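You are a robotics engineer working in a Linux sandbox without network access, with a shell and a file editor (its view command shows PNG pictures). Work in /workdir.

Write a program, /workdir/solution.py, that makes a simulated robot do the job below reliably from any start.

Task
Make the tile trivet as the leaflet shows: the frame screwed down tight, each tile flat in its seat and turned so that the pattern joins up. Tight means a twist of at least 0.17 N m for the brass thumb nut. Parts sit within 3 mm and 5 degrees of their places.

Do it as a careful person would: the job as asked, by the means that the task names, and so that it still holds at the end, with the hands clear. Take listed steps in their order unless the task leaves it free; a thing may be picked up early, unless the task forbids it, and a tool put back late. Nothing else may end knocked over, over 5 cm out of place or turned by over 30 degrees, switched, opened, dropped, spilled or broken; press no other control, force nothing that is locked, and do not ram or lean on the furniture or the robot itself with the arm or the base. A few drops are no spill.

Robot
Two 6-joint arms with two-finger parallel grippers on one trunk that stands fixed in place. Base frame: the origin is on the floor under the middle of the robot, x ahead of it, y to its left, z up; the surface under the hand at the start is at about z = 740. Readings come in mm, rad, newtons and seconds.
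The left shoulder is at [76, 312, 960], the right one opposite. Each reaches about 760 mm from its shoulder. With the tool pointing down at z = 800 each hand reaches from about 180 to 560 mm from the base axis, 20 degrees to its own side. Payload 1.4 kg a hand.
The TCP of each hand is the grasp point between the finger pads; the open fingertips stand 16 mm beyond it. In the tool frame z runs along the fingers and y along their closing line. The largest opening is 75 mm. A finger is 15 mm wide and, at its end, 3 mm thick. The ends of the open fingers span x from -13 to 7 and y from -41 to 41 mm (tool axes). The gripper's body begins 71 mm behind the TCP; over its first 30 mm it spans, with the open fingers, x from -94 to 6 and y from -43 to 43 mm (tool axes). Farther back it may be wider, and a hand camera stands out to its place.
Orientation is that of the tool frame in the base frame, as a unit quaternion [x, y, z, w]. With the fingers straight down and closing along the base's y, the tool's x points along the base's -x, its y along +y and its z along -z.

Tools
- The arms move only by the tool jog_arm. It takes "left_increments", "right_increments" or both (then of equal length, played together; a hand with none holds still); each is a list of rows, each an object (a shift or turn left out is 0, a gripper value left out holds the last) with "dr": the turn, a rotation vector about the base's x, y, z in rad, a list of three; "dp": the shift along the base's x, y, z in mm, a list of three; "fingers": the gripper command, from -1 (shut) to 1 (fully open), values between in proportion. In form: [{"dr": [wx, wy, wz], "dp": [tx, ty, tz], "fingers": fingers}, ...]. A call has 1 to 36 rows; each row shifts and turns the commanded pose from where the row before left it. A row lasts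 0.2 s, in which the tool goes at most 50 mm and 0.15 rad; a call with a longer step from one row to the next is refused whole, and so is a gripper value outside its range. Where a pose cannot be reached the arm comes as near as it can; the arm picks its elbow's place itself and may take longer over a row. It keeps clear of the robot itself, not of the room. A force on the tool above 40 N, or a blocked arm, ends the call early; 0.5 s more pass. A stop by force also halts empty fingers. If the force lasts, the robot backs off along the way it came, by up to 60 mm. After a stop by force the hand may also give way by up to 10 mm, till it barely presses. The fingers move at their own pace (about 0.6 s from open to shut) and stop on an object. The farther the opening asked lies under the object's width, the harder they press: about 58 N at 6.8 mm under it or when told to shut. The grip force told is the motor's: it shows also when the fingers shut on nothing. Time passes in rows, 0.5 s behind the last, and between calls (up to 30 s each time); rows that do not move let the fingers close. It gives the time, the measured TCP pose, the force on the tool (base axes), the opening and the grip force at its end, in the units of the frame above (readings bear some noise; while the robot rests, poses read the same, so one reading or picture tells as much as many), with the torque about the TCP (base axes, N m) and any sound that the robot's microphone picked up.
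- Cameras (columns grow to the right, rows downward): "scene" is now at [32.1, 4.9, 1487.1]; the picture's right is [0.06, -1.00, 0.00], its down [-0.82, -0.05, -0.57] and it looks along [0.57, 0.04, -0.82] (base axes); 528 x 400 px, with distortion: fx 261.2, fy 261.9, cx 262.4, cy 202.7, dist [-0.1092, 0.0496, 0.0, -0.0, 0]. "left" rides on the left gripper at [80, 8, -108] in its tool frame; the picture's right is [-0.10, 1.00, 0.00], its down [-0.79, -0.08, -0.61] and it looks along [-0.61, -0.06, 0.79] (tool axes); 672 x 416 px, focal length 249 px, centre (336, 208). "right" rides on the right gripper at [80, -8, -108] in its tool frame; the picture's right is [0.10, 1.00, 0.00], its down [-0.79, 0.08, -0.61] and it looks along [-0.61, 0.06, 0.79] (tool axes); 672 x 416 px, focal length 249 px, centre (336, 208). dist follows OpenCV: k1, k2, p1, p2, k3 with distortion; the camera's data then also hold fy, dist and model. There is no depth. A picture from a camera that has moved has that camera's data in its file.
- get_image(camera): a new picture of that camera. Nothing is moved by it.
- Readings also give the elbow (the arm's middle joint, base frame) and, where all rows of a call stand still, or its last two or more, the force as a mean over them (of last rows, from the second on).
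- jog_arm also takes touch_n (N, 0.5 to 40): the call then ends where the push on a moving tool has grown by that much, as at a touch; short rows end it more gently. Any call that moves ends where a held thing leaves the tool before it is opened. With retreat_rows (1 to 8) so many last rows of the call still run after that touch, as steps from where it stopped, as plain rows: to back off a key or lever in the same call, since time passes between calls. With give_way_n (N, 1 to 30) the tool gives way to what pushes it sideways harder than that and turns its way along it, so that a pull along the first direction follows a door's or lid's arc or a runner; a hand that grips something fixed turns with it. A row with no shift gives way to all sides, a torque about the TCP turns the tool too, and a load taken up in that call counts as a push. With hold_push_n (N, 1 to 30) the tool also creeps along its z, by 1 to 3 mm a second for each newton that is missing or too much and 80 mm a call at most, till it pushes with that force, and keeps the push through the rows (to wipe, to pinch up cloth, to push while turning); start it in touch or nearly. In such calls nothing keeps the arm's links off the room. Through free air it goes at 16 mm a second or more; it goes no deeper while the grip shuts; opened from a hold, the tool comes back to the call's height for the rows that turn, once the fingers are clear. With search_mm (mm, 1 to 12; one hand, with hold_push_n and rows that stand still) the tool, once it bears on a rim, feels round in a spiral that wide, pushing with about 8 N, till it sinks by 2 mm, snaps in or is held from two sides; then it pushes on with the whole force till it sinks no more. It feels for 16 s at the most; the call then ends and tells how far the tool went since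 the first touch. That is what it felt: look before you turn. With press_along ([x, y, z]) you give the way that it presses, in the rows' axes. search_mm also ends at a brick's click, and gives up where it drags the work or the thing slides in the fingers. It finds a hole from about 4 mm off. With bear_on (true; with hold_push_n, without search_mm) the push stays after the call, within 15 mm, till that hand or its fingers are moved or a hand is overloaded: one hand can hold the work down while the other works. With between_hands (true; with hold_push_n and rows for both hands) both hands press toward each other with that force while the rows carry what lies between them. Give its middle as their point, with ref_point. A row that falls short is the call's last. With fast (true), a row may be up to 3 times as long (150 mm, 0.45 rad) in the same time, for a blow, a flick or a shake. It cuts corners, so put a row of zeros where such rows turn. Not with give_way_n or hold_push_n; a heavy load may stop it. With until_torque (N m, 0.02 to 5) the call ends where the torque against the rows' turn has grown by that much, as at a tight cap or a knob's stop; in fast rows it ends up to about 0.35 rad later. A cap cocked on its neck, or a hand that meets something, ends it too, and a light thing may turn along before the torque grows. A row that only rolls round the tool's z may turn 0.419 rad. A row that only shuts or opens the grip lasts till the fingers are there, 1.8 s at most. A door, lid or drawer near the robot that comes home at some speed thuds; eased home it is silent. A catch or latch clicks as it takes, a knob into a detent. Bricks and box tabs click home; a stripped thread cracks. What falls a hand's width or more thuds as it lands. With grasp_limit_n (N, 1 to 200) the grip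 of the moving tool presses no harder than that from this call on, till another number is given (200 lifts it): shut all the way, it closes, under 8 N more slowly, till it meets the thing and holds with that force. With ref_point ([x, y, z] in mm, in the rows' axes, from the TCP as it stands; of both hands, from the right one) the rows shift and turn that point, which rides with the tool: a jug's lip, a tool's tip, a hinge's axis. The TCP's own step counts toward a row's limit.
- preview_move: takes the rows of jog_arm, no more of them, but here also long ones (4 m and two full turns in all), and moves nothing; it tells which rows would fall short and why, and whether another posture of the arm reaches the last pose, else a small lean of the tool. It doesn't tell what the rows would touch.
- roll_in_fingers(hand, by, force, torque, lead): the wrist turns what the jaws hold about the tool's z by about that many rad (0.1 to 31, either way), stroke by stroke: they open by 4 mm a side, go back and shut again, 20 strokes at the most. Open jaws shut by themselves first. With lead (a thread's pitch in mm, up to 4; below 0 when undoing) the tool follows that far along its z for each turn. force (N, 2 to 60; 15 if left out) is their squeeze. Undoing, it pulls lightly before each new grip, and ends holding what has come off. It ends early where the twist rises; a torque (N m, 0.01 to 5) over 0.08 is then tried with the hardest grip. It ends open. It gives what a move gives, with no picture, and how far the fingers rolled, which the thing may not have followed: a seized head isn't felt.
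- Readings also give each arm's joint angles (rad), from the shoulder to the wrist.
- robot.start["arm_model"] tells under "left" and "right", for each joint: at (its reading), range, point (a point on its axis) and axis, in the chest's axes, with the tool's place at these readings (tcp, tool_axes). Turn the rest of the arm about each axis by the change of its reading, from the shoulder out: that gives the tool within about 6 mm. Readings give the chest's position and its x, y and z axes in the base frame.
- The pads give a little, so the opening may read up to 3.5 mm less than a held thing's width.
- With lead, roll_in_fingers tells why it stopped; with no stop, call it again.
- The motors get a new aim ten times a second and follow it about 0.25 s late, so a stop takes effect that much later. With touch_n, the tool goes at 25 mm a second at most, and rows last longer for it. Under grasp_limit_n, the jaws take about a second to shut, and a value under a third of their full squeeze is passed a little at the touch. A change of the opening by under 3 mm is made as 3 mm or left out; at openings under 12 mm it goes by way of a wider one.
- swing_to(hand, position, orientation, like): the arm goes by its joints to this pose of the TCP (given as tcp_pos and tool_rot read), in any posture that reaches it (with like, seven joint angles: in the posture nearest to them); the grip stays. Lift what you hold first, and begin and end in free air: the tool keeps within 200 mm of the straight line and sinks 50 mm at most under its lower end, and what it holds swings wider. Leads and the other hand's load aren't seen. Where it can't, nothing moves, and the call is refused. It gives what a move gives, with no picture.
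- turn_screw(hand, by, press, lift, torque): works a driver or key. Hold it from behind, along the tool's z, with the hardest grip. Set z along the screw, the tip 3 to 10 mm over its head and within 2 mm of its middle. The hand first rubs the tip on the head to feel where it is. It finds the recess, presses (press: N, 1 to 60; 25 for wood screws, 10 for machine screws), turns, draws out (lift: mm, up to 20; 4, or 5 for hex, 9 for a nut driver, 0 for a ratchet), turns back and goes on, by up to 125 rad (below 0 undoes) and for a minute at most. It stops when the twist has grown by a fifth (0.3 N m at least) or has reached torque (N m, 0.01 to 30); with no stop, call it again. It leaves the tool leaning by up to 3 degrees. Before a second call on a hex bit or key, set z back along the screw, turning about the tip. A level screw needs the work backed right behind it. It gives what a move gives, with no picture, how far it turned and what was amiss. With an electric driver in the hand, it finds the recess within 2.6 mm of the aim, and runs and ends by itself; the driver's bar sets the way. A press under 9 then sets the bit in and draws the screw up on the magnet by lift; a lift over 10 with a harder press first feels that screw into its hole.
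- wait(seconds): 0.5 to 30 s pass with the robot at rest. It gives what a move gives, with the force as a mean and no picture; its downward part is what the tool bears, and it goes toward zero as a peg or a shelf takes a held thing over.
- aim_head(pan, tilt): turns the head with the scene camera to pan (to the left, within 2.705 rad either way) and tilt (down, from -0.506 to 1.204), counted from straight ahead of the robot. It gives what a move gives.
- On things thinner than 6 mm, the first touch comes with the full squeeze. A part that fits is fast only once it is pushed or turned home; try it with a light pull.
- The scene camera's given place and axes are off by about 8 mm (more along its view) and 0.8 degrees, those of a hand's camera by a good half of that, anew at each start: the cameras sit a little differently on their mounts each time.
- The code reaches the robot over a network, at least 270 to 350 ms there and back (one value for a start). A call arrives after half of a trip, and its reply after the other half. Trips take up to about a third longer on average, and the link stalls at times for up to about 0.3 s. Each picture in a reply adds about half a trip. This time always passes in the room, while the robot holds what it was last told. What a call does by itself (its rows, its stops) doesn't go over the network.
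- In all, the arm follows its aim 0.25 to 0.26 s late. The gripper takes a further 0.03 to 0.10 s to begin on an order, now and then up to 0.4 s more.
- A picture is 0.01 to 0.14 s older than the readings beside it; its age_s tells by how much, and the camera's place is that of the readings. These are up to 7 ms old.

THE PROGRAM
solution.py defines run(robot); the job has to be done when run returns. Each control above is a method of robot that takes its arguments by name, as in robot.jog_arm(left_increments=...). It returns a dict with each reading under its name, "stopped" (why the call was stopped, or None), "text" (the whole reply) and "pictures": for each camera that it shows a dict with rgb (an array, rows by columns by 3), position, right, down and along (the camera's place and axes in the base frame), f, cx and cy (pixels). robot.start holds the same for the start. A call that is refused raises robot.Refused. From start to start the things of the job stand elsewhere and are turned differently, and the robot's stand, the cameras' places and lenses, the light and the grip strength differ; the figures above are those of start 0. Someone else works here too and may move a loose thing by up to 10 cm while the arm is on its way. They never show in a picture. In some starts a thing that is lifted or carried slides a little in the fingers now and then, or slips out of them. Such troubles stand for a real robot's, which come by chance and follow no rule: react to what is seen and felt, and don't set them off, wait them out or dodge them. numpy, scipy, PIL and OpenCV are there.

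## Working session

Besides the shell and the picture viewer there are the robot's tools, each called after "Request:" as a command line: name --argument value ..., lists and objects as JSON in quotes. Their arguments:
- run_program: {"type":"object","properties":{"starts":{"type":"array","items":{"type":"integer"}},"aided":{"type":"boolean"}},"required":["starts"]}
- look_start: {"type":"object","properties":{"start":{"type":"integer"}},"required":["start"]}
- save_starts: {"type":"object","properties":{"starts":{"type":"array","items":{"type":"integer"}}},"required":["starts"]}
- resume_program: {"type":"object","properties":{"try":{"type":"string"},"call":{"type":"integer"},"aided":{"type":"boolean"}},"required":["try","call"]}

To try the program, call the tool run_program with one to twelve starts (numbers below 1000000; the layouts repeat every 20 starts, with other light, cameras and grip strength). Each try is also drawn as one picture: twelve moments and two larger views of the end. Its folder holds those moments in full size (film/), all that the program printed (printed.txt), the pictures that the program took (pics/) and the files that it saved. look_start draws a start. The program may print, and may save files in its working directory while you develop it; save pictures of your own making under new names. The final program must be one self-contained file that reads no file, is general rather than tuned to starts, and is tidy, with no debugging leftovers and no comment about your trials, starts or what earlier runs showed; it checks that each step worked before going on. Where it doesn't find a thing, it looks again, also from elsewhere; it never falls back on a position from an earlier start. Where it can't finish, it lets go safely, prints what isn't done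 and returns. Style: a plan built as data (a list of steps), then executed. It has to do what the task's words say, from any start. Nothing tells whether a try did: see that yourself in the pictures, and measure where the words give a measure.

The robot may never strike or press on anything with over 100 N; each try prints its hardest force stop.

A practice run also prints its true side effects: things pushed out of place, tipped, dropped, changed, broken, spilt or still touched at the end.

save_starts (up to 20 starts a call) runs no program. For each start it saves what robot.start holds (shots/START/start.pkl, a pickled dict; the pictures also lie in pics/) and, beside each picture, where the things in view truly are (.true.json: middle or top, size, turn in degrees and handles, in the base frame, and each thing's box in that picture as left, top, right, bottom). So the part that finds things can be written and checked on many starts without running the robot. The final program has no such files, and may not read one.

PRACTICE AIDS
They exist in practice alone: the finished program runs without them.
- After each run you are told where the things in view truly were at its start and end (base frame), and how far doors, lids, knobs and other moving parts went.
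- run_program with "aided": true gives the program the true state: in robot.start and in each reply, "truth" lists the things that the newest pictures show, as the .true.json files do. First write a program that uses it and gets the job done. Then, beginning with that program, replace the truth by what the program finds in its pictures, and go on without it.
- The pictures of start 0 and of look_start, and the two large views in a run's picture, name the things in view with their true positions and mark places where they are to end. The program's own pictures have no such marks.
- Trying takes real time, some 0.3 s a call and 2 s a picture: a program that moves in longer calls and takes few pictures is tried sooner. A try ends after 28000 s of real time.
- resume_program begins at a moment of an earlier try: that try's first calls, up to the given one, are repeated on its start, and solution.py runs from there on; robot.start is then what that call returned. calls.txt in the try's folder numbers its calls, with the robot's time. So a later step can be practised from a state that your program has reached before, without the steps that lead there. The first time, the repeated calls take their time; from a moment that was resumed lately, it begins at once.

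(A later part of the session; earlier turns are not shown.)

```bash
cd /workdir; n=$(grep -n "CHECKPOINT.*tighten the near left" runs/032_start42/log.txt | cut -d: -f1); tail -n +$n runs/032_start42/log.txt | cut -c1-210 | grep -v "found \(middle\|edge\|corner\)" | head -90
```

```text
 978  1946 CHECKPOINT 978 tighten the near left nut
 978  1946 TAKE thumb nut right lean40 side0 az-15 tip[-0.7  0.  -2.5] final cost4.3
 981  1958   odd 0.01 0.31 83
 981  1958   part again 0.55 0.33
 981  1958   pressing 6.5 [('right', 40, [-0.29, 1.32, 0.77, 0.38, 0.28, -1.89])]
 983  1971   pressing 5.9 [('right', 40, [-0.29, 1.31, 0.79, 0.37, 0.28, -1.89])]
 983  1971 DRAG thumb nut [728.5 -499.9 745.6 | 0.0 0.0 -0.0] [-58.   15.5   0. ] true brass  [624.0, -66.0, 777.0] yaw-12.0 tilt0
 988  1982   tip off [2.3 1.5 0.5 | -0.0 -0.4 0.4]
 989  1986   slid [-69.8 18.9 -14.6 | 0.6 2.8 -0.4] [-58.   15.5] [-2.2, 1.0, -0.1]
 992  1990   odd 0.1 0.49 82
 992  1990   part again 0.47 0.25
 992  1990   odd 0.99 1.44 82
 992  1990   odd 0.98 1.43 82
 992  1990   dragged to [715.6 -499.7 749.6 | 5.0 -82.3 4.3] true brass  [624.0, -66.0, 777.0] yaw-12.0 tilt0
 992  1990   pressing 4.1 [('right', 40, [-0.2, 1.27, 0.86, 0.29, -0.05, -1.48])]
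 994  1999   pressing 4.2 [('right', 40, [-0.2, 1.28, 0.84, 0.29, -0.05, -1.48])]
 994  1999 DRAG thumb nut [717.1 -500.0 747.7 | 5.1 -81.1 5.7] [-58.   15.5   0. ] true brass  [624.0, -66.0, 777.0] yaw-12.0 tilt0
 996  2005   tip off [3.4 -2.5 6.5 | -0.3 -1.1 -0.1]
 997  2010   slid [-72.9 16.0 -15.9 | 1.1 2.8 -0.8] [-58.   15.5] [-0.4, 0.6, -0.7]
1000  2014   odd 0.9 1.2 179
1000  2014   dragged to [701.3 -498.6 746.7 | 0.0 179.4 0.1] true brass  [624.0, -66.0, 777.0] yaw-12.0 tilt0
1000  2014 TAKE thumb nut right lean-135 side0 az-15 tip[-0.   0.   6.2] rough to [ 290. -240.] cost6.3
1002  2026   with right lean-135 side0 az-23 tip[-0.   0.   6.2] rough to [ 290. -240.] cost7.8 [702.9 -501.7 747.3 | -10.5 179.7 0.0] true brass  [624.0, -66.0, 777.0] yaw-12.0 tilt0
1004  2029   tip off [0.3 -4.8 1.9 | -0.1 -0.1 -0.1]
1006  2031   tip off [-0.7 -0.5 14.9 | 0.2 0.4 4.9]
1008  2034   tip off [-3.7 -2.8 -0.6 | -0.1 0.5 2.0]
1011  2037   tip off [-0.9 2.6 -0.8 | 0.8 -0.3 -3.0]
1014  2041   tip off [4.3 0.6 3.3 | -0.8 -0.6 -0.4]
1017  2046   closed 22.6 54.5
1019  2049   held anew 0.8 None [-0.4 0.0 -0.1 | -0.0 0.0 0.0]
1019  2049   hold off [-1.8 0.0 -0.6 | -0.6 -0.5 0.2] 22.6
1025  2064 TAKE thumb nut right lean-70 side0 az-0 tip[-5.8  0.   5.2] rough to [290.   0.] cost8.9
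1027  2074 TAKE thumb nut left lean40 side0 az179 tip[-0.7  0.  -2.5] final cost7.0
1031  2089   odd 1.17 1.19 82
1031  2089 TAKE thumb nut right lean-70 side0 az2 tip[-5.8  0.   5.2] rough to [290.   0.] cost8.3
1035  2105 TAKE thumb nut left lean40 side0 az180 tip[-0.7  0.  -2.5] final cost7.5
1039  2118   odd 0.0 0.0 6
1039  2118   part again 0.0 -0.22
1039  2118   weak part 0.0 0
1039  2118 TROUBLE put on the near right nut : the thumb nut is not where it was 
1045  2130   board moved [0.3 0.5 0.0 | -0.0 -0.0 -0.0] 0.92
1047  2142 SEARCH (np.float64(298.56010924105396), np.float64(-234.3928151751725), 757.0)
1047  2142   odd 1.06 1.48 82
1047  2142   found thumb nut 0.37 [ 298.3 -235.1  748.9] -5 
1047  2142 TAKE thumb nut left lean40 side0 az176 tip[-0.7  0.  -2.5] final cost7.2
1051  2158   odd 1.16 1.17 83
1051  2158   with left lean40 side0 az179 tip[-0.7  0.  -2.5] final cost6.2 [293.7 -232.9 751.5 | -0.8 -82.4 -1.2] true dark f [532.0, -65.0, 764.0] yaw0.0 tilt0
1053  2162   tip off [37.2 14.8 49.8 | -1.9 -0.6 5.6]
1055  2165   tip off [43.1 16.7 61.0 | -2.3 -1.9 7.0]
1057  2168   weak part 0.28 88
1057  2168 TROUBLE put on the near right nut : the thumb nut has been moved 
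1064  2184   board moved [0.4 0.5 0.0 | -0.0 -0.0 -0.0] 0.92
1064  2184   found thumb nut 0.37 [ 296.4 -229.9  748. ] 0 
1064  2184 TAKE thumb nut right lean12 side0 az15 tip[-4.4  0.  -2.5] final cost3.0
1066  2199   odd 1.14 1.44 81
1066  2199 TAKE thumb nut left lean40 side0 az176 tip[-0.7  0.  -2.5] final cost8.5
1070  2215   odd 1.18 1.16 82
1070  2215 TAKE thumb nut right lean-70 side0 az0 tip[-5.8  0.   5.2] rough to [290.   0.] cost8.3
1074  2235 TAKE thumb nut left lean44 side0 az180 tip[-0.1  0.  -2.5] final cost8.0
1078  2247   odd 0.0 0.0 5
1078  2247   part again 0.0 -0.22
1078  2247   weak part 0.0 0
1078  2247 TROUBLE put on the near right nut : the thumb nut is not where it was 
1084  2259   board moved [0.4 0.5 0.0 | -0.0 -0.0 -0.0] 0.92
1086  2271 SEARCH (np.float64(298.80122184290076), np.float64(-234.46550615800936), 757.0)
1086  2271   odd 0.42 0.66 82
1089  2283 SEARCH [532.7  17.5 757. ]
1089  2283   odd 0.0 0.0 1
1089  2283   odd 0.21 0.93 82
1089  2283   odd 0.0 0.0 0
1092  2295 SEARCH (380, -450, 757.0)
1094  2301 SEARCH (600, -450, 757.0)
1096  2308 SEARCH (380, -200, 757.0)
1096  2308   odd -0.05 0.58 82
1096  2308   odd 0.0 0.0 0
1096  2308   odd 0.67 0.67 0
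1096  2308   odd 0.62 0.62 0
1096  2308   odd 0.88 1.45 82
1096  2308   found thumb nut 0.21 [ 299.2 -234.5  749.3] 2 
1096  2308 TAKE thumb nut left lean44 side0 az-179 tip[-0.1  0.  -2.5] final cost5.8
1100  2328   odd 1.07 1.09 82
1100  2328   with left lean44 side0 az179 tip[-0.1  0.  -2.5] final cost8.3 [294.4 -235.1 753.6 | -0.4 -81.8 -0.5] true dark f [532.0, -65.0, 764.0] yaw0.0 tilt0
1102  2332   tip off [35.1 11.9 49.5 | -3.1 -1.8 5.2]
1104  2335   tip off [36.6 11.5 68.7 | -2.5 -1.6 3.9]
1106  2339   tip off [36.5 4.4 44.8 | -3.6 -1.0 3.5]
1108  2343   tip off [38.2 8.2 38.2 | -3.2 -0.8 3.5]
1110  2346   tip off [42.0 15.2 28.5 | -1.8 1.2 2.9]
1112  2351   closed 0.0 41.0
1112  2351 TROUBLE put on the near right nut : the fingers missed the thumb nut 
1121  2371   board moved [0.3 0.5 0.0 | -0.0 -0.0 -0.0] 0.92
```

```bash
cd /workdir && n=$(grep -n "TIGHTEN far right" runs/032_start56/log.txt | head -1 | cut -d: -f1); tail -n +$n runs/032_start56/log.txt | cut -c1-190 | grep -v "found \(middle\|edge\|corner\)" | head -150
```

```text
 485   954 TIGHTEN far right nut right 40 -40 lean 48
 487   959   seated [-0.9 0.7 5.1 | 0.0 0.1 -0.0] height 5.1 0.98 true brass  [623.0, -16.0, 783.0] yaw-150.0 tilt0
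 489   962   seated [-0.9 1.1 5.0 | -0.1 0.1 -0.0] height 5.0 0.84 true brass  [623.0, -16.0, 783.0] yaw-150.0 tilt0
 492   968   felt 0.12 0.02 [4.1, 1.1, 0.7] 22.8
 494   972   turned -79 height 5.2
 497   979   seated [-0.6 1.2 4.8 | -0.2 0.1 -0.0] height 4.8 0.87 true brass  [624.0, -16.0, 783.0] yaw132.0 tilt0
 500   984   felt 0.13 0.01 [5.0, 1.2, 0.4] 22.8
 502   989   turned -79 height 4.9
 505   995   seated [-0.8 1.1 4.8 | -0.2 0.2 -0.0] height 4.8 0.94 true brass  [625.0, -16.0, 782.0] yaw54.0 tilt0
 508  1001   felt 0.13 0.01 [6.0, 1.6, -0.5] 22.8
 510  1006   turned -80 height 4.7
 513  1012   seated [-0.8 1.1 4.6 | -0.1 0.1 -0.0] height 4.6 0.78 true brass  [625.0, -16.0, 782.0] yaw-26.0 tilt0
 515  1016   felt 0.11 -0.02 [5.0, 1.7, -0.7] 22.8
 517  1021   turned -79 height 4.6
 520  1026   seated [-0.6 1.5 4.2 | -0.2 0.1 0.0] height 4.2 0.84 true brass  [625.0, -16.0, 782.0] yaw-105.0 tilt0
 522  1030   felt 0.13 0.01 [5.2, 1.4, -0.4] 22.4
 524  1035   turned -80 height 4.3
 527  1042   seated [-0.7 1.0 4.1 | -0.1 0.2 -0.0] height 4.1 0.92 true brass  [625.0, -16.0, 782.0] yaw176.0 tilt0
 531  1049   felt 0.1 -0.03 [5.5, 1.4, -1.2] 22.4
 533  1054   turned -79 height 4.1
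 536  1059   seated [-0.8 1.1 4.0 | -0.0 0.1 -0.0] height 4.0 0.74 true brass  [625.0, -16.0, 782.0] yaw96.0 tilt0
 538  1064   felt 0.12 -0.01 [5.2, 1.2, 0.0] 22.4
 540  1068   turned -79 height 3.9
 543  1074   weak seated 0.6 87
 543  1074   seated [-0.7 1.5 3.7 | -0.0 0.1 0.0] height 3.7 0.6 true brass  [625.0, -16.0, 781.0] yaw16.0 tilt0
 546  1080   felt 0.08 -0.04 [3.9, 0.4, -0.7] 22.4
 548  1084   turned -79 height 3.7
 551  1090   seated [-0.8 1.7 3.3 | -0.1 0.1 -0.0] height 3.3 0.89 true brass  [625.0, -16.0, 781.0] yaw-63.0 tilt0
 554  1096   felt 0.08 -0.04 [4.8, 0.5, -0.8] 22.4
 556  1101   turned -79 height 3.4
 559  1107   seated [-0.7 1.0 3.3 | -0.1 0.2 -0.0] height 3.3 0.91 true brass  [625.0, -17.0, 781.0] yaw-141.0 tilt0
 562  1114   felt 0.09 -0.03 [5.1, 1.2, -0.9] 22.4
 564  1118   turned -80 height 3.3
 567  1124   seated [-0.8 1.3 3.0 | 0.0 0.2 -0.0] height 3.0 0.74 true brass  [625.0, -16.0, 781.0] yaw142.0 tilt0
 569  1128   felt 0.12 0.01 [5.1, 1.4, -0.1] 22.4
 571  1133   turned -79 height 3.0
 574  1139   seated [-0.7 1.2 2.9 | -0.0 0.1 -0.0] height 2.9 0.85 true brass  [625.0, -16.0, 781.0] yaw64.0 tilt0
 576  1143   felt 0.1 -0.02 [5.3, 2.0, -1.0] 22.4
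 578  1148   turned -79 height 2.8
 581  1154   seated [-0.8 1.2 2.6 | -0.1 0.2 -0.0] height 2.6 0.9 true brass  [625.0, -16.0, 780.0] yaw-14.0 tilt0
 584  1160   felt 0.08 -0.03 [5.3, 0.8, 0.2] 22.4
 586  1166   turned -79 height 2.6
 589  1172   seated [-0.9 1.5 2.3 | -0.0 0.2 -0.0] height 2.3 0.67 true brass  [625.0, -16.0, 780.0] yaw-91.0 tilt0
 594  1180   felt 0.11 0.0 [4.4, 2.3, -0.6] 22.4
 596  1184   turned -79 height 2.3
 599  1191   seated [-0.9 1.5 2.0 | -0.1 0.1 -0.0] height 2.0 0.88 true brass  [625.0, -16.0, 780.0] yaw-168.0 tilt0
 603  1198   felt 0.13 0.02 [5.4, 1.1, -1.1] 22.4
 605  1203   turned -79 height 2.1
 608  1209   seated [-0.8 1.3 1.9 | -0.1 0.2 -0.0] height 1.9 0.88 true brass  [625.0, -16.0, 780.0] yaw115.0 tilt0
 611  1215   felt 0.11 0.0 [5.1, 0.5, -0.2] 22.4
 613  1219   turned -79 height 1.9
 616  1225   seated [-0.9 1.5 1.7 | -0.0 0.1 -0.0] height 1.7 0.77 true brass  [625.0, -16.0, 779.0] yaw38.0 tilt0
 618  1230   felt 0.06 -0.05 [5.1, 1.3, 0.5] 22.4
 620  1234   turned -79 height 1.7
 623  1240   seated [-0.9 1.6 1.4 | -0.1 0.1 -0.0] height 1.4 0.79 true brass  [625.0, -16.0, 779.0] yaw-39.0 tilt0
 625  1245   felt 0.11 0.0 [4.5, 2.0, 0.8] 22.4
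 627  1250   turned -80 height 1.4
 630  1256   seated [-0.8 1.5 1.2 | -0.1 0.1 -0.0] height 1.2 0.64 true brass  [625.0, -16.0, 779.0] yaw-117.0 tilt0
 634  1263   felt 0.1 -0.01 [4.3, 1.1, 0.1] 22.4
 636  1267   turned -79 height 1.2
 639  1274   seated [-0.9 1.5 1.0 | -0.1 0.1 -0.0] height 1.0 0.98 true brass  [625.0, -16.0, 779.0] yaw166.0 tilt0
 642  1280   felt 0.11 0.0 [4.9, 1.8, -1.4] 22.4
 644  1285   turned -79 height 1.0
 647  1291   seated [-1.1 1.0 0.9 | -0.2 -0.1 -0.0] height 0.9 0.93 true brass  [625.0, -16.0, 779.0] yaw89.0 tilt0
 650  1297   felt 0.09 -0.02 [4.8, 0.3, -0.5] 22.4
 652  1302   turned -79 height 0.9
 655  1308   seated [-0.9 1.6 0.5 | -0.2 0.1 -0.0] height 0.5 0.67 true brass  [625.0, -16.0, 778.0] yaw13.0 tilt0
 658  1314   felt 0.1 -0.01 [4.2, 0.4, 0.1] 22.4
 660  1318   turned -80 height 0.6
 663  1324   seated [-1.1 1.9 0.2 | -0.2 0.1 -0.0] height 0.2 0.84 true brass  [625.0, -16.0, 778.0] yaw-65.0 tilt0
 665  1329   felt 0.09 -0.02 [4.9, 2.2, 0.2] 22.4
 667  1334   turned -79 height 0.3
 670  1339   seated [-1.1 1.0 0.0 | -0.1 0.2 -0.0] height 0.0 0.77 true brass  [625.0, -16.0, 778.0] yaw-142.0 tilt0
 672  1344   felt 0.11 0.0 [4.2, 2.3, -0.7] 22.4
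 674  1348   turned -79 height 0.0
 677  1354   seated [-1.2 1.0 0.0 | -0.1 0.0 -0.0] height 0.0 0.88 true brass  [625.0, -16.0, 778.0] yaw141.0 tilt0
 680  1360   felt 0.12 0.01 [4.0, 0.5, -0.7] 22.4
 682  1365   turned -79 height -0.1
 685  1371   seated [-1.3 1.3 -2.5 | -0.2 0.1 0.0] height -2.5 0.6 true brass  [625.0, -16.0, 778.0] yaw63.0 tilt0
 689  1378   felt 0.12 0.01 [4.2, 2.2, 0.3] 22.4
 691  1383   turned -79 height -1.1
 694  1389   seated [-1.1 1.8 -0.9 | -0.2 -0.0 -0.0] height -0.9 0.76 true brass  [625.0, -16.0, 777.0] yaw-14.0 tilt0
 696  1393   felt 0.12 0.01 [4.4, 1.1, -0.1] 22.4
 698  1398   turned -79 height -1.1
 701  1404   seated [-1.3 1.8 -3.1 | -0.3 -0.1 -0.0] height -3.1 0.68 true brass  [625.0, -16.0, 777.0] yaw-91.0 tilt0
 706  1413   felt 0.12 0.01 [5.1, 1.3, -0.2] 22.4
 708  1418   turned -79 height -2.1
 711  1424   weak seated 0.43 77
 711  1424   seated [-1.3 0.2 -1.5 | 0.1 0.2 -0.0] height -1.5 0.43 true brass  [625.0, -16.0, 777.0] yaw-165.0 tilt0
 715  1432   felt 0.31 0.2 [3.9, 0.1, -0.3] 22.1
 716  1434      then 0.09
 717  1435   turned -29 height -2.1
 720  1439   seated [-1.8 0.8 -1.7 | 0.1 0.3 -0.0] height -1.7 0.6 true brass  [625.0, -16.0, 777.0] yaw179.0 tilt0
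 723  1445 STOPPED stopped in row 7 (right hand): the held thing left the tool; the commanded pose is now the measured one
 723  1445 TROUBLE tighten the far right nut : the right arm was stopped in row 7 (right hand): the held thing left the tool; the commanded pose is now the measured one 
 729  1455 TIGHTEN far right nut right 40 -40 lean 48
 731  1458   seated [-1.1 1.9 -1.2 | -0.0 0.1 -0.0] height -1.2 0.82 true brass  [627.0, -14.0, 777.0] yaw180.0 tilt0
 733  1461   weak seated 0.38 81
 733  1461   seated [0.0 -0.3 -4.4 | 0.1 -0.0 0.0] height -4.4 0.38 true brass  [627.0, -14.0, 777.0] yaw180.0 tilt0
 736  1467   felt 0.3 0.2 [2.3, -1.1, 1.1] 22.1
 737  1470      then 0.27
 738  1471   turned -29 height -2.3
 741  1476   weak seated 0.59 76
 741  1476   seated [-1.5 2.0 -1.7 | -0.0 0.1 -0.0] height -1.7 0.59 true brass  [626.0, -15.0, 777.0] yaw176.0 tilt0
 743  1480   felt 0.15 0.0 [5.5, 1.1, -0.2] 22.4
 744  1482 STOPPED stopped in row 4 (right hand): the torque grew by the amount asked; the commanded pose is now the measured one
 745  1482   turned -27 height -2.1
 748  1487   weak seated 0.59 76
 748  1487   seated [-1.3 1.1 -1.3 | -0.2 0.2 0.0] height -1.3 0.59 true brass  [625.0, -15.0, 777.0] yaw173.0 tilt0
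 751  1493   unsettled [3.7 0.9 13.9 | -0.5 0.6 1.5]
 755  1500   seated [-1.1 1.6 -1.2 | -0.1 0.0 -0.0] height -1.2 0.87 true brass  [625.0, -15.0, 777.0] yaw173.0 tilt0
 757  1503   weak seated 0.56 82
 757  1503   seated [-1.9 0.5 -4.2 | -0.2 -0.1 -0.0] height -4.2 0.56 true brass  [625.0, -15.0, 777.0] yaw173.0 tilt0
 760  1508   felt 0.2 0.05 [3.5, 1.2, 0.4] 22.1
 761  1512 STOPPED stopped in row 10 (right hand): the torque grew by the amount asked; the commanded pose is now the measured one
 762  1513   turned -54 height -2.4
 765  1518   weak seated 0.57 82
 765  1518   seated [-0.8 -0.0 -4.2 | -0.0 -0.1 -0.0] height -4.2 0.57 true brass  [629.0, -14.0, 777.0] yaw172.0 tilt0
 770  1528   felt -0.03 -0.18 [2.1, -1.4, 0.5] 18.5
 771  1530 STOPPED stopped in row 8 (right hand): the held thing left the tool; the commanded pose is now the measured one
 772  1531   turned -45 height -3.1
 775  1536   weak seated 0.52 71
 775  1536   seated [-1.2 0.4 -4.3 | -0.2 -0.2 0.0] height -4.3 0.52 true brass  [630.0, -13.0, 777.0] yaw178.0 tilt0
 779  1543 STOPPED stopped in row 6 (right hand): the held thing left the tool; the commanded pose is now the measured one
 779  1543 TROUBLE tighten the far right nut : the right arm was stopped in row 6 (right hand): the held thing left the tool; the commanded pose is now the measured one 
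 785  1553 TIGHTEN far right nut right 40 -40 lean 48
 787  1557   seated [-0.1 1.1 -1.6 | 0.1 0.2 0.0] height -1.6 0.73 true brass  [631.0, -12.0, 777.0] yaw179.0 tilt0
 789  1560   weak seated 0.56 66
 789  1560   seated [2.1 -0.5 -3.9 | -0.2 0.1 0.0] height -3.9 0.56 true brass  [631.0, -12.0, 777.0] yaw179.0 tilt0
 794  1569   felt 0.1 0.0 [5.9, 1.0, -1.9] 0.0
 796  1574   turned -80 height -3.1
 799  1580   seated [-0.9 1.1 -1.6 | -0.1 -0.1 -0.0] height -1.6 0.76 true brass  [632.0, -11.0, 777.0] yaw179.0 tilt0
 804  1589   felt 0.2 0.1 [4.7, 0.2, -0.3] 22.4
 805  1591      then 0.34
 806  1592   turned -29 height -2.5
 809  1596   weak seated 0.49 80
 809  1596   seated [-1.5 0.2 -2.3 | -0.0 0.1 -0.0] height -2.3 0.49 true brass  [630.0, -13.0, 777.0] yaw170.0 tilt0
 812  1602   felt 0.18 0.03 [4.0, 1.1, -0.1] 22.4
 814  1608   turned -78 height -2.5
 817  1614   seated [-1.1 1.4 -1.3 | -0.0 -0.0 -0.0] height -1.3 0.79 true brass  [631.0, -13.0, 777.0] yaw164.0 tilt0
 821  1622   felt -0.01 -0.16 [3.6, 0.5, 0.5] 21.4
 822  1624 STOPPED stopped in row 7 (right hand): the held thing left the tool; the commanded pose is now the measured one
 823  1626   turned -45 height -2.0
 826  1630   weak seated 0.57 82
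 826  1630   seated [2.2 -0.4 -3.9 | -0.1 0.1 0.0] height -3.9 0.57 true brass  [635.0, -10.0, 777.0] yaw165.0 tilt0
 829  1636   felt 0.09 -0.05 [7.5, 1.4, -1.0] 0.0
 831  1641   turned -80 height -2.8
 834  1647   weak seated 0.47 60
 834  1647   seated [0.1 0.1 -2.3 | -0.0 0.0 0.0] height -2.3 0.47 true brass  [636.0, -9.0, 777.0] yaw165.0 tilt0
 837  1653 STOPPED stopped in row 3 (right hand): the held thing left the tool; the commanded pose is now the measured one
```

```bash
cd /workdir && ls -ld --time-style=full-iso runs/032_start*/log.txt | awk '{print $7,$9}' | sort; ls -l --time-style=full-iso runs/032_start41/pics | awk '{print $7}' | sort | sed -n '2p;$p'; ls -l --time-style=full-iso runs/025_start*/log.txt | awk '{print $7,$9}' | sort; df -h /workdir | tail -1; du -sh runs
```

```text
05:38:52.728155333 runs/032_start56/log.txt
05:40:31.785705444 runs/032_start42/log.txt
05:50:06.959848911 runs/032_start48/log.txt
05:51:05.308309625 runs/032_start50/log.txt
05:52:23.893042553 runs/032_start49/log.txt
05:53:04.969461853 runs/032_start45/log.txt
05:55:23.553498806 runs/032_start41/log.txt
05:55:50.420539653 runs/032_start46/log.txt
05:55:53.726589427 runs/032_start43/log.txt
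05:56:37.546033949 runs/032_start52/log.txt
05:58:00.526210081 runs/032_start51/log.txt
06:06:35.010223959 runs/032_start47/log.txt
00:00:00.000000000
00:00:00.000000000
01:51:36.992693082 runs/025_start11/log.txt
02:14:21.385236411 runs/025_start0/log.txt
02:19:07.313179442 runs/025_start1/log.txt
02:24:13.388417094 runs/025_start5/log.txt
02:30:41.919474843 runs/025_start4/log.txt
02:32:54.829841308 runs/025_start19/log.txt
02:41:03.404461543 runs/025_start14/log.txt
02:49:38.566874676 runs/025_start17/log.txt
/dev/vda        252G  6.5G   75G   8% /
4.7G	runs
```

```bash
cd /workdir && for s in 41 45 47 49 51 42 43 46 48 50 52 56; do echo "== $s"; awk '/TIGHTEN/{if(h)print h": "out; h=$4" "$5" "$7" lean"$11; out=""; n=0} /felt/{f=$4"("$5")"} /then/{f=f">"$4} /STOPPED.*torque/{f=f"S"} /STOPPED.*left the/{f=f"L"} /unsettled/{out=out" U"} /turned/{n++; if($6<0.3 && ($4>-70||$6<-2.5)) out=out" "f"/"$4"@"$6} /TROUBLE tighten/{out=out" TROUBLE"} END{print h": "out}' runs/032_start$s/log.txt | cut -c1-330; done
```

```text
== 41
far left left lean48:  U 0.24(0.15)>0.24/-28@-2.1 0.26(0.17)>0.32/-29@-1.4
far right right lean48:  0.25(0.16)>0.16/-29@-1.9 0.36(0.27)/-16@-2.6 0.36(0.27)/-16@-2.0
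near left left lean12:  0.35(0.28)/-16@-0.4 0.4(0.33)/-16@-0.3
near right right lean0:  0.38(0.31)/-16@-0.6 0.4(0.33)/-16@-0.6
== 45
far left left lean48:  0.19(0.11)>0.13/-30@-0.8 0.29(0.21)>0.34/-29@-1.7 0.39(0.31)/-17@-2.2
far right right lean44:  U 0.1(0.01)S/-44@-0.8 0.23(0.13)>0.28/-28@-1.1 0.34(0.24)/-16@-1.2
near left left lean12:  U 0.44(0.38)/-16@-0.2 0.4(0.34)/-17@-0.0
near right right lean0:  0.45(0.37)/-13@-0.2 0.43(0.35)/-15@0.2
== 47
far left left lean48:  0.11(0.03)/-64@0.0 0.1(0.02)/-64@-0.6 0.05(-0.03)/-64@-0.0 0.07(-0.01)/-64@-0.8 0.09(0.01)/-64@-0.3 0.08(0.0)/-64@-1.2 0.07(-0.01)/-64@-1.6 0.3(0.22)>0.33/-29@-1.2 0.24(0.16)>0.34/-30@-1.7
far right right lean48:  0.37(0.28)/-16@-3.0 0.34(0.25)/-16@-2.7
near left left lean12: 
near right right lean0:  0.45(0.37)/-14@-0.6 0.46(0.37)/-14@-0.2
== 49
far left left lean48:  TROUBLE TROUBLE
far left left lean48:  0.14(0.06)S/-43@-2.6 0.37(0.29)/-17@-2.4 0.39(0.31)/-17@-2.3
far right right lean48:  0.23(0.13)>0.31/-29@-2.5 0.27(0.17)>0.29/-29@-3.0
near left left lean12: 
near right right lean0:  0.09(0.02)S/-44@-0.1 0.5(0.42)/-15@-1.6 0.47(0.39)/-15@-1.8
== 51
far left left lean48:  0.27(0.18)>0.37/-29@-2.8 0.38(0.29)/-16@-3.1
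far right right lean48:  0.26(0.16)>0.23/-29@-1.0 0.37(0.27)/-16@-1.3
near left left lean0:  0.15(0.08)S/-49@-2.4 0.45(0.38)/-13@-2.5 0.45(0.38)/-15@-2.3
near right right lean0:  0.14(0.07)S/-54@-0.5 0.28(0.21)>0.49/-26@-0.7 0.35(0.27)/-16@-1.0
== 42
far left left lean48:  U 0.11(0.03)S/-46@-0.7 0.38(0.3)/-16@-1.4 0.42(0.34)/-17@-1.1
far right right lean48:  U U 0.17(0.08)S/-40@-1.4 U 0.25(0.16)>0.34/-29@-2.0 0.19(0.09)S/-22@-2.0 U 0.45(0.35)/-17@-2.2 0.48(0.38)/-16@-2.8
near left left lean0:  0.14(0.07)S/-61@-2.0 0.54(0.47)/-14@-2.7 0.57(0.5)/-14@-2.7
== 43
far left left lean48:  0.12(0.03)S/-40@-0.3 0.36(0.26)/-17@-0.5 0.35(0.25)/-17@-0.4
far right right lean48:  0.1(0.0)S/-55@-0.8 0.4(0.3)/-16@-1.8 0.35(0.25)/-16@-1.8
near left left lean12: 
near right right lean0:  TROUBLE
near right right lean0:  0.42(0.32)/-16@-0.5 0.42(0.27)/-16@-0.6
== 46
far left left lean48:  TROUBLE
far left left lean48:  0.42(0.32)/-17@-2.3 0.42(0.27)/-17@-2.5
far right right lean48:  0.27(0.19)>0.32/-29@-2.6 0.21(0.12)>0.32/-29@-2.9
near left left lean0:  0.46(0.39)/-15@-2.2 0.44(0.37)/-15@-2.1
near right right lean0:  0.2(0.12)>0.45/-27@-1.6 0.28(0.19)>0.42/-27@-1.2
== 48
far left left lean48:  0.08(0.0)S/-59@-1.8 0.32(0.24)>0.28/-29@-1.9 0.23(0.15)>0.29/-29@-2.1
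far right right lean48:  U 0.15(0.07)S/-39@-3.0 0.29(0.21)>0.27/-28@-3.3 0.23(0.15)>0.31/-28@-3.2
near left left lean0:  0.44(0.37)/-14@-1.2 0.41(0.34)/-15@-1.2
near right right lean0:  0.35(0.28)/-15@-0.9 0.37(0.3)/-16@-1.0
== 50
far left left lean48:  0.37(0.28)/-16@-2.8 0.43(0.34)/-16@-2.7
far right right lean48:  U U 0.09(0.0)S/-61@-1.3 0.3(0.21)>0.38/-29@-1.9 0.29(0.2)>0.31/-29@-2.4
near left left lean0:  0.19(0.12)>0.26/-28@-2.5 0.54(0.47)/-14@-2.5
near right right lean0:  0.55(0.48)/-15@-1.4 0.49(0.42)/-15@-1.4
== 52
far left left lean44:  0.1(0.02)S/-45@-0.3 U 0.36(0.28)/-17@-0.3 0.35(0.27)/-17@-0.4
far right right lean48:  0.17(0.08)S/-36@-0.7 0.48(0.38)/-16@-2.1 0.44(0.34)/-16@-1.9
near left left lean0: 
near right left lean12: 
== 56
far left left lean48:  0.23(0.15)>0.16/-30@-0.5 0.29(0.21)>0.16/-30@-0.5 0.36(0.28)/-17@-0.5 0.32(0.24)>0.12/-30@-0.5 0.36(0.27)/-17@-0.6 0.39(0.3)/-17@-0.6
far right right lean48:  0.31(0.2)>0.09/-29@-2.1 TROUBLE
far right right lean48:  0.3(0.2)>0.27/-29@-2.3 0.15(0.0)S/-27@-2.1 U 0.2(0.05)S/-54@-2.4 -0.03(-0.18)L/-45@-3.1 TROUBLE
far right right lean48:  0.1(0.0)/-80@-3.1 0.2(0.1)>0.34/-29@-2.5 -0.01(-0.16)L/-45@-2.0 0.09(-0.05)/-80@-2.8 TROUBLE
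far right right lean48:  U 0.05(-0.03)/-80@-2.6 0.09(0.02)/-80@-2.7 0.06(-0.02)/-80@-2.8 0.07(0.0)/-80@-2.8 0.07(0.0)/-80@-2.7 0.04(-0.03)/-80@-2.7 0.05(-0.02)/-80@-2.8 0.06(-0.01)/-80@-3.4 0.06(0.0)/-80@-3.4 0.08(0.02)/-80@-3.2 0.08(0.02)/-80@-3.0 0.06(-0.01)/-80@-3.7 0.09(0.03)/-80@-3.0 0.06(-0.01)/-80@-2.9 0.08(0.02)/-79@-3.7
```

```bash
cd /workdir && cat zz.py | head -30; PTS=1 python3 zz.py seated 70 300 5 032_start56:677,711,720,731,733,765,775,789,799,826
```

```text
# zz.py what half size cols RUN:n,n RUN:n ...  : zooms from several runs in one picture
import os
exec(open('off.py').read())
what=sys.argv[1].split(','); half=float(sys.argv[2]); size=int(sys.argv[3]); cols=int(sys.argv[4]); ims=[]
for a in sys.argv[5:]:
    name,ns=a.split(':'); r=Run(name); ns=ns.split(',')
    for t in r.traces:
        if t['what'] in what and str(t['n']) in ns:
            v=r.view(t['n'],t); c=v.project(t['T'][:3,3]); h=half*249/t['T'][2,3]; k=size/2/h
            M=np.array([[k,0,size/2-k*c[0]],[0,k,size/2-k*c[1]]]); im=cv2.warpAffine(v.rgb,M,(size,size),flags=cv2.INTER_LANCZOS4)
            im=np.ascontiguousarray((255*(im.clip(0,255)/255)**.75)[...,::-1].astype(np.uint8))
            if os.environ.get('PTS') and t['px'] is not None:
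                for p,hh in zip(t['px'].astype(float),t['hits']): cv2.circle(im,tuple(int(x) for x in M@[*p,1]),1,(0,220,0) if hh else (0,0,255),-1)
            cv2.putText(im,f"{name.split('start')[1]}:{t['n']} {t['agree']:.2f}",(3,14),0,.5,(0,0,255),1); ims.append(im)
while len(ims)%cols: ims.append(ims[0]*0)
cv2.imwrite('v/o.png',np.vstack([np.hstack(ims[i:i+cols]) for i in range(0,len(ims),cols)]))
```

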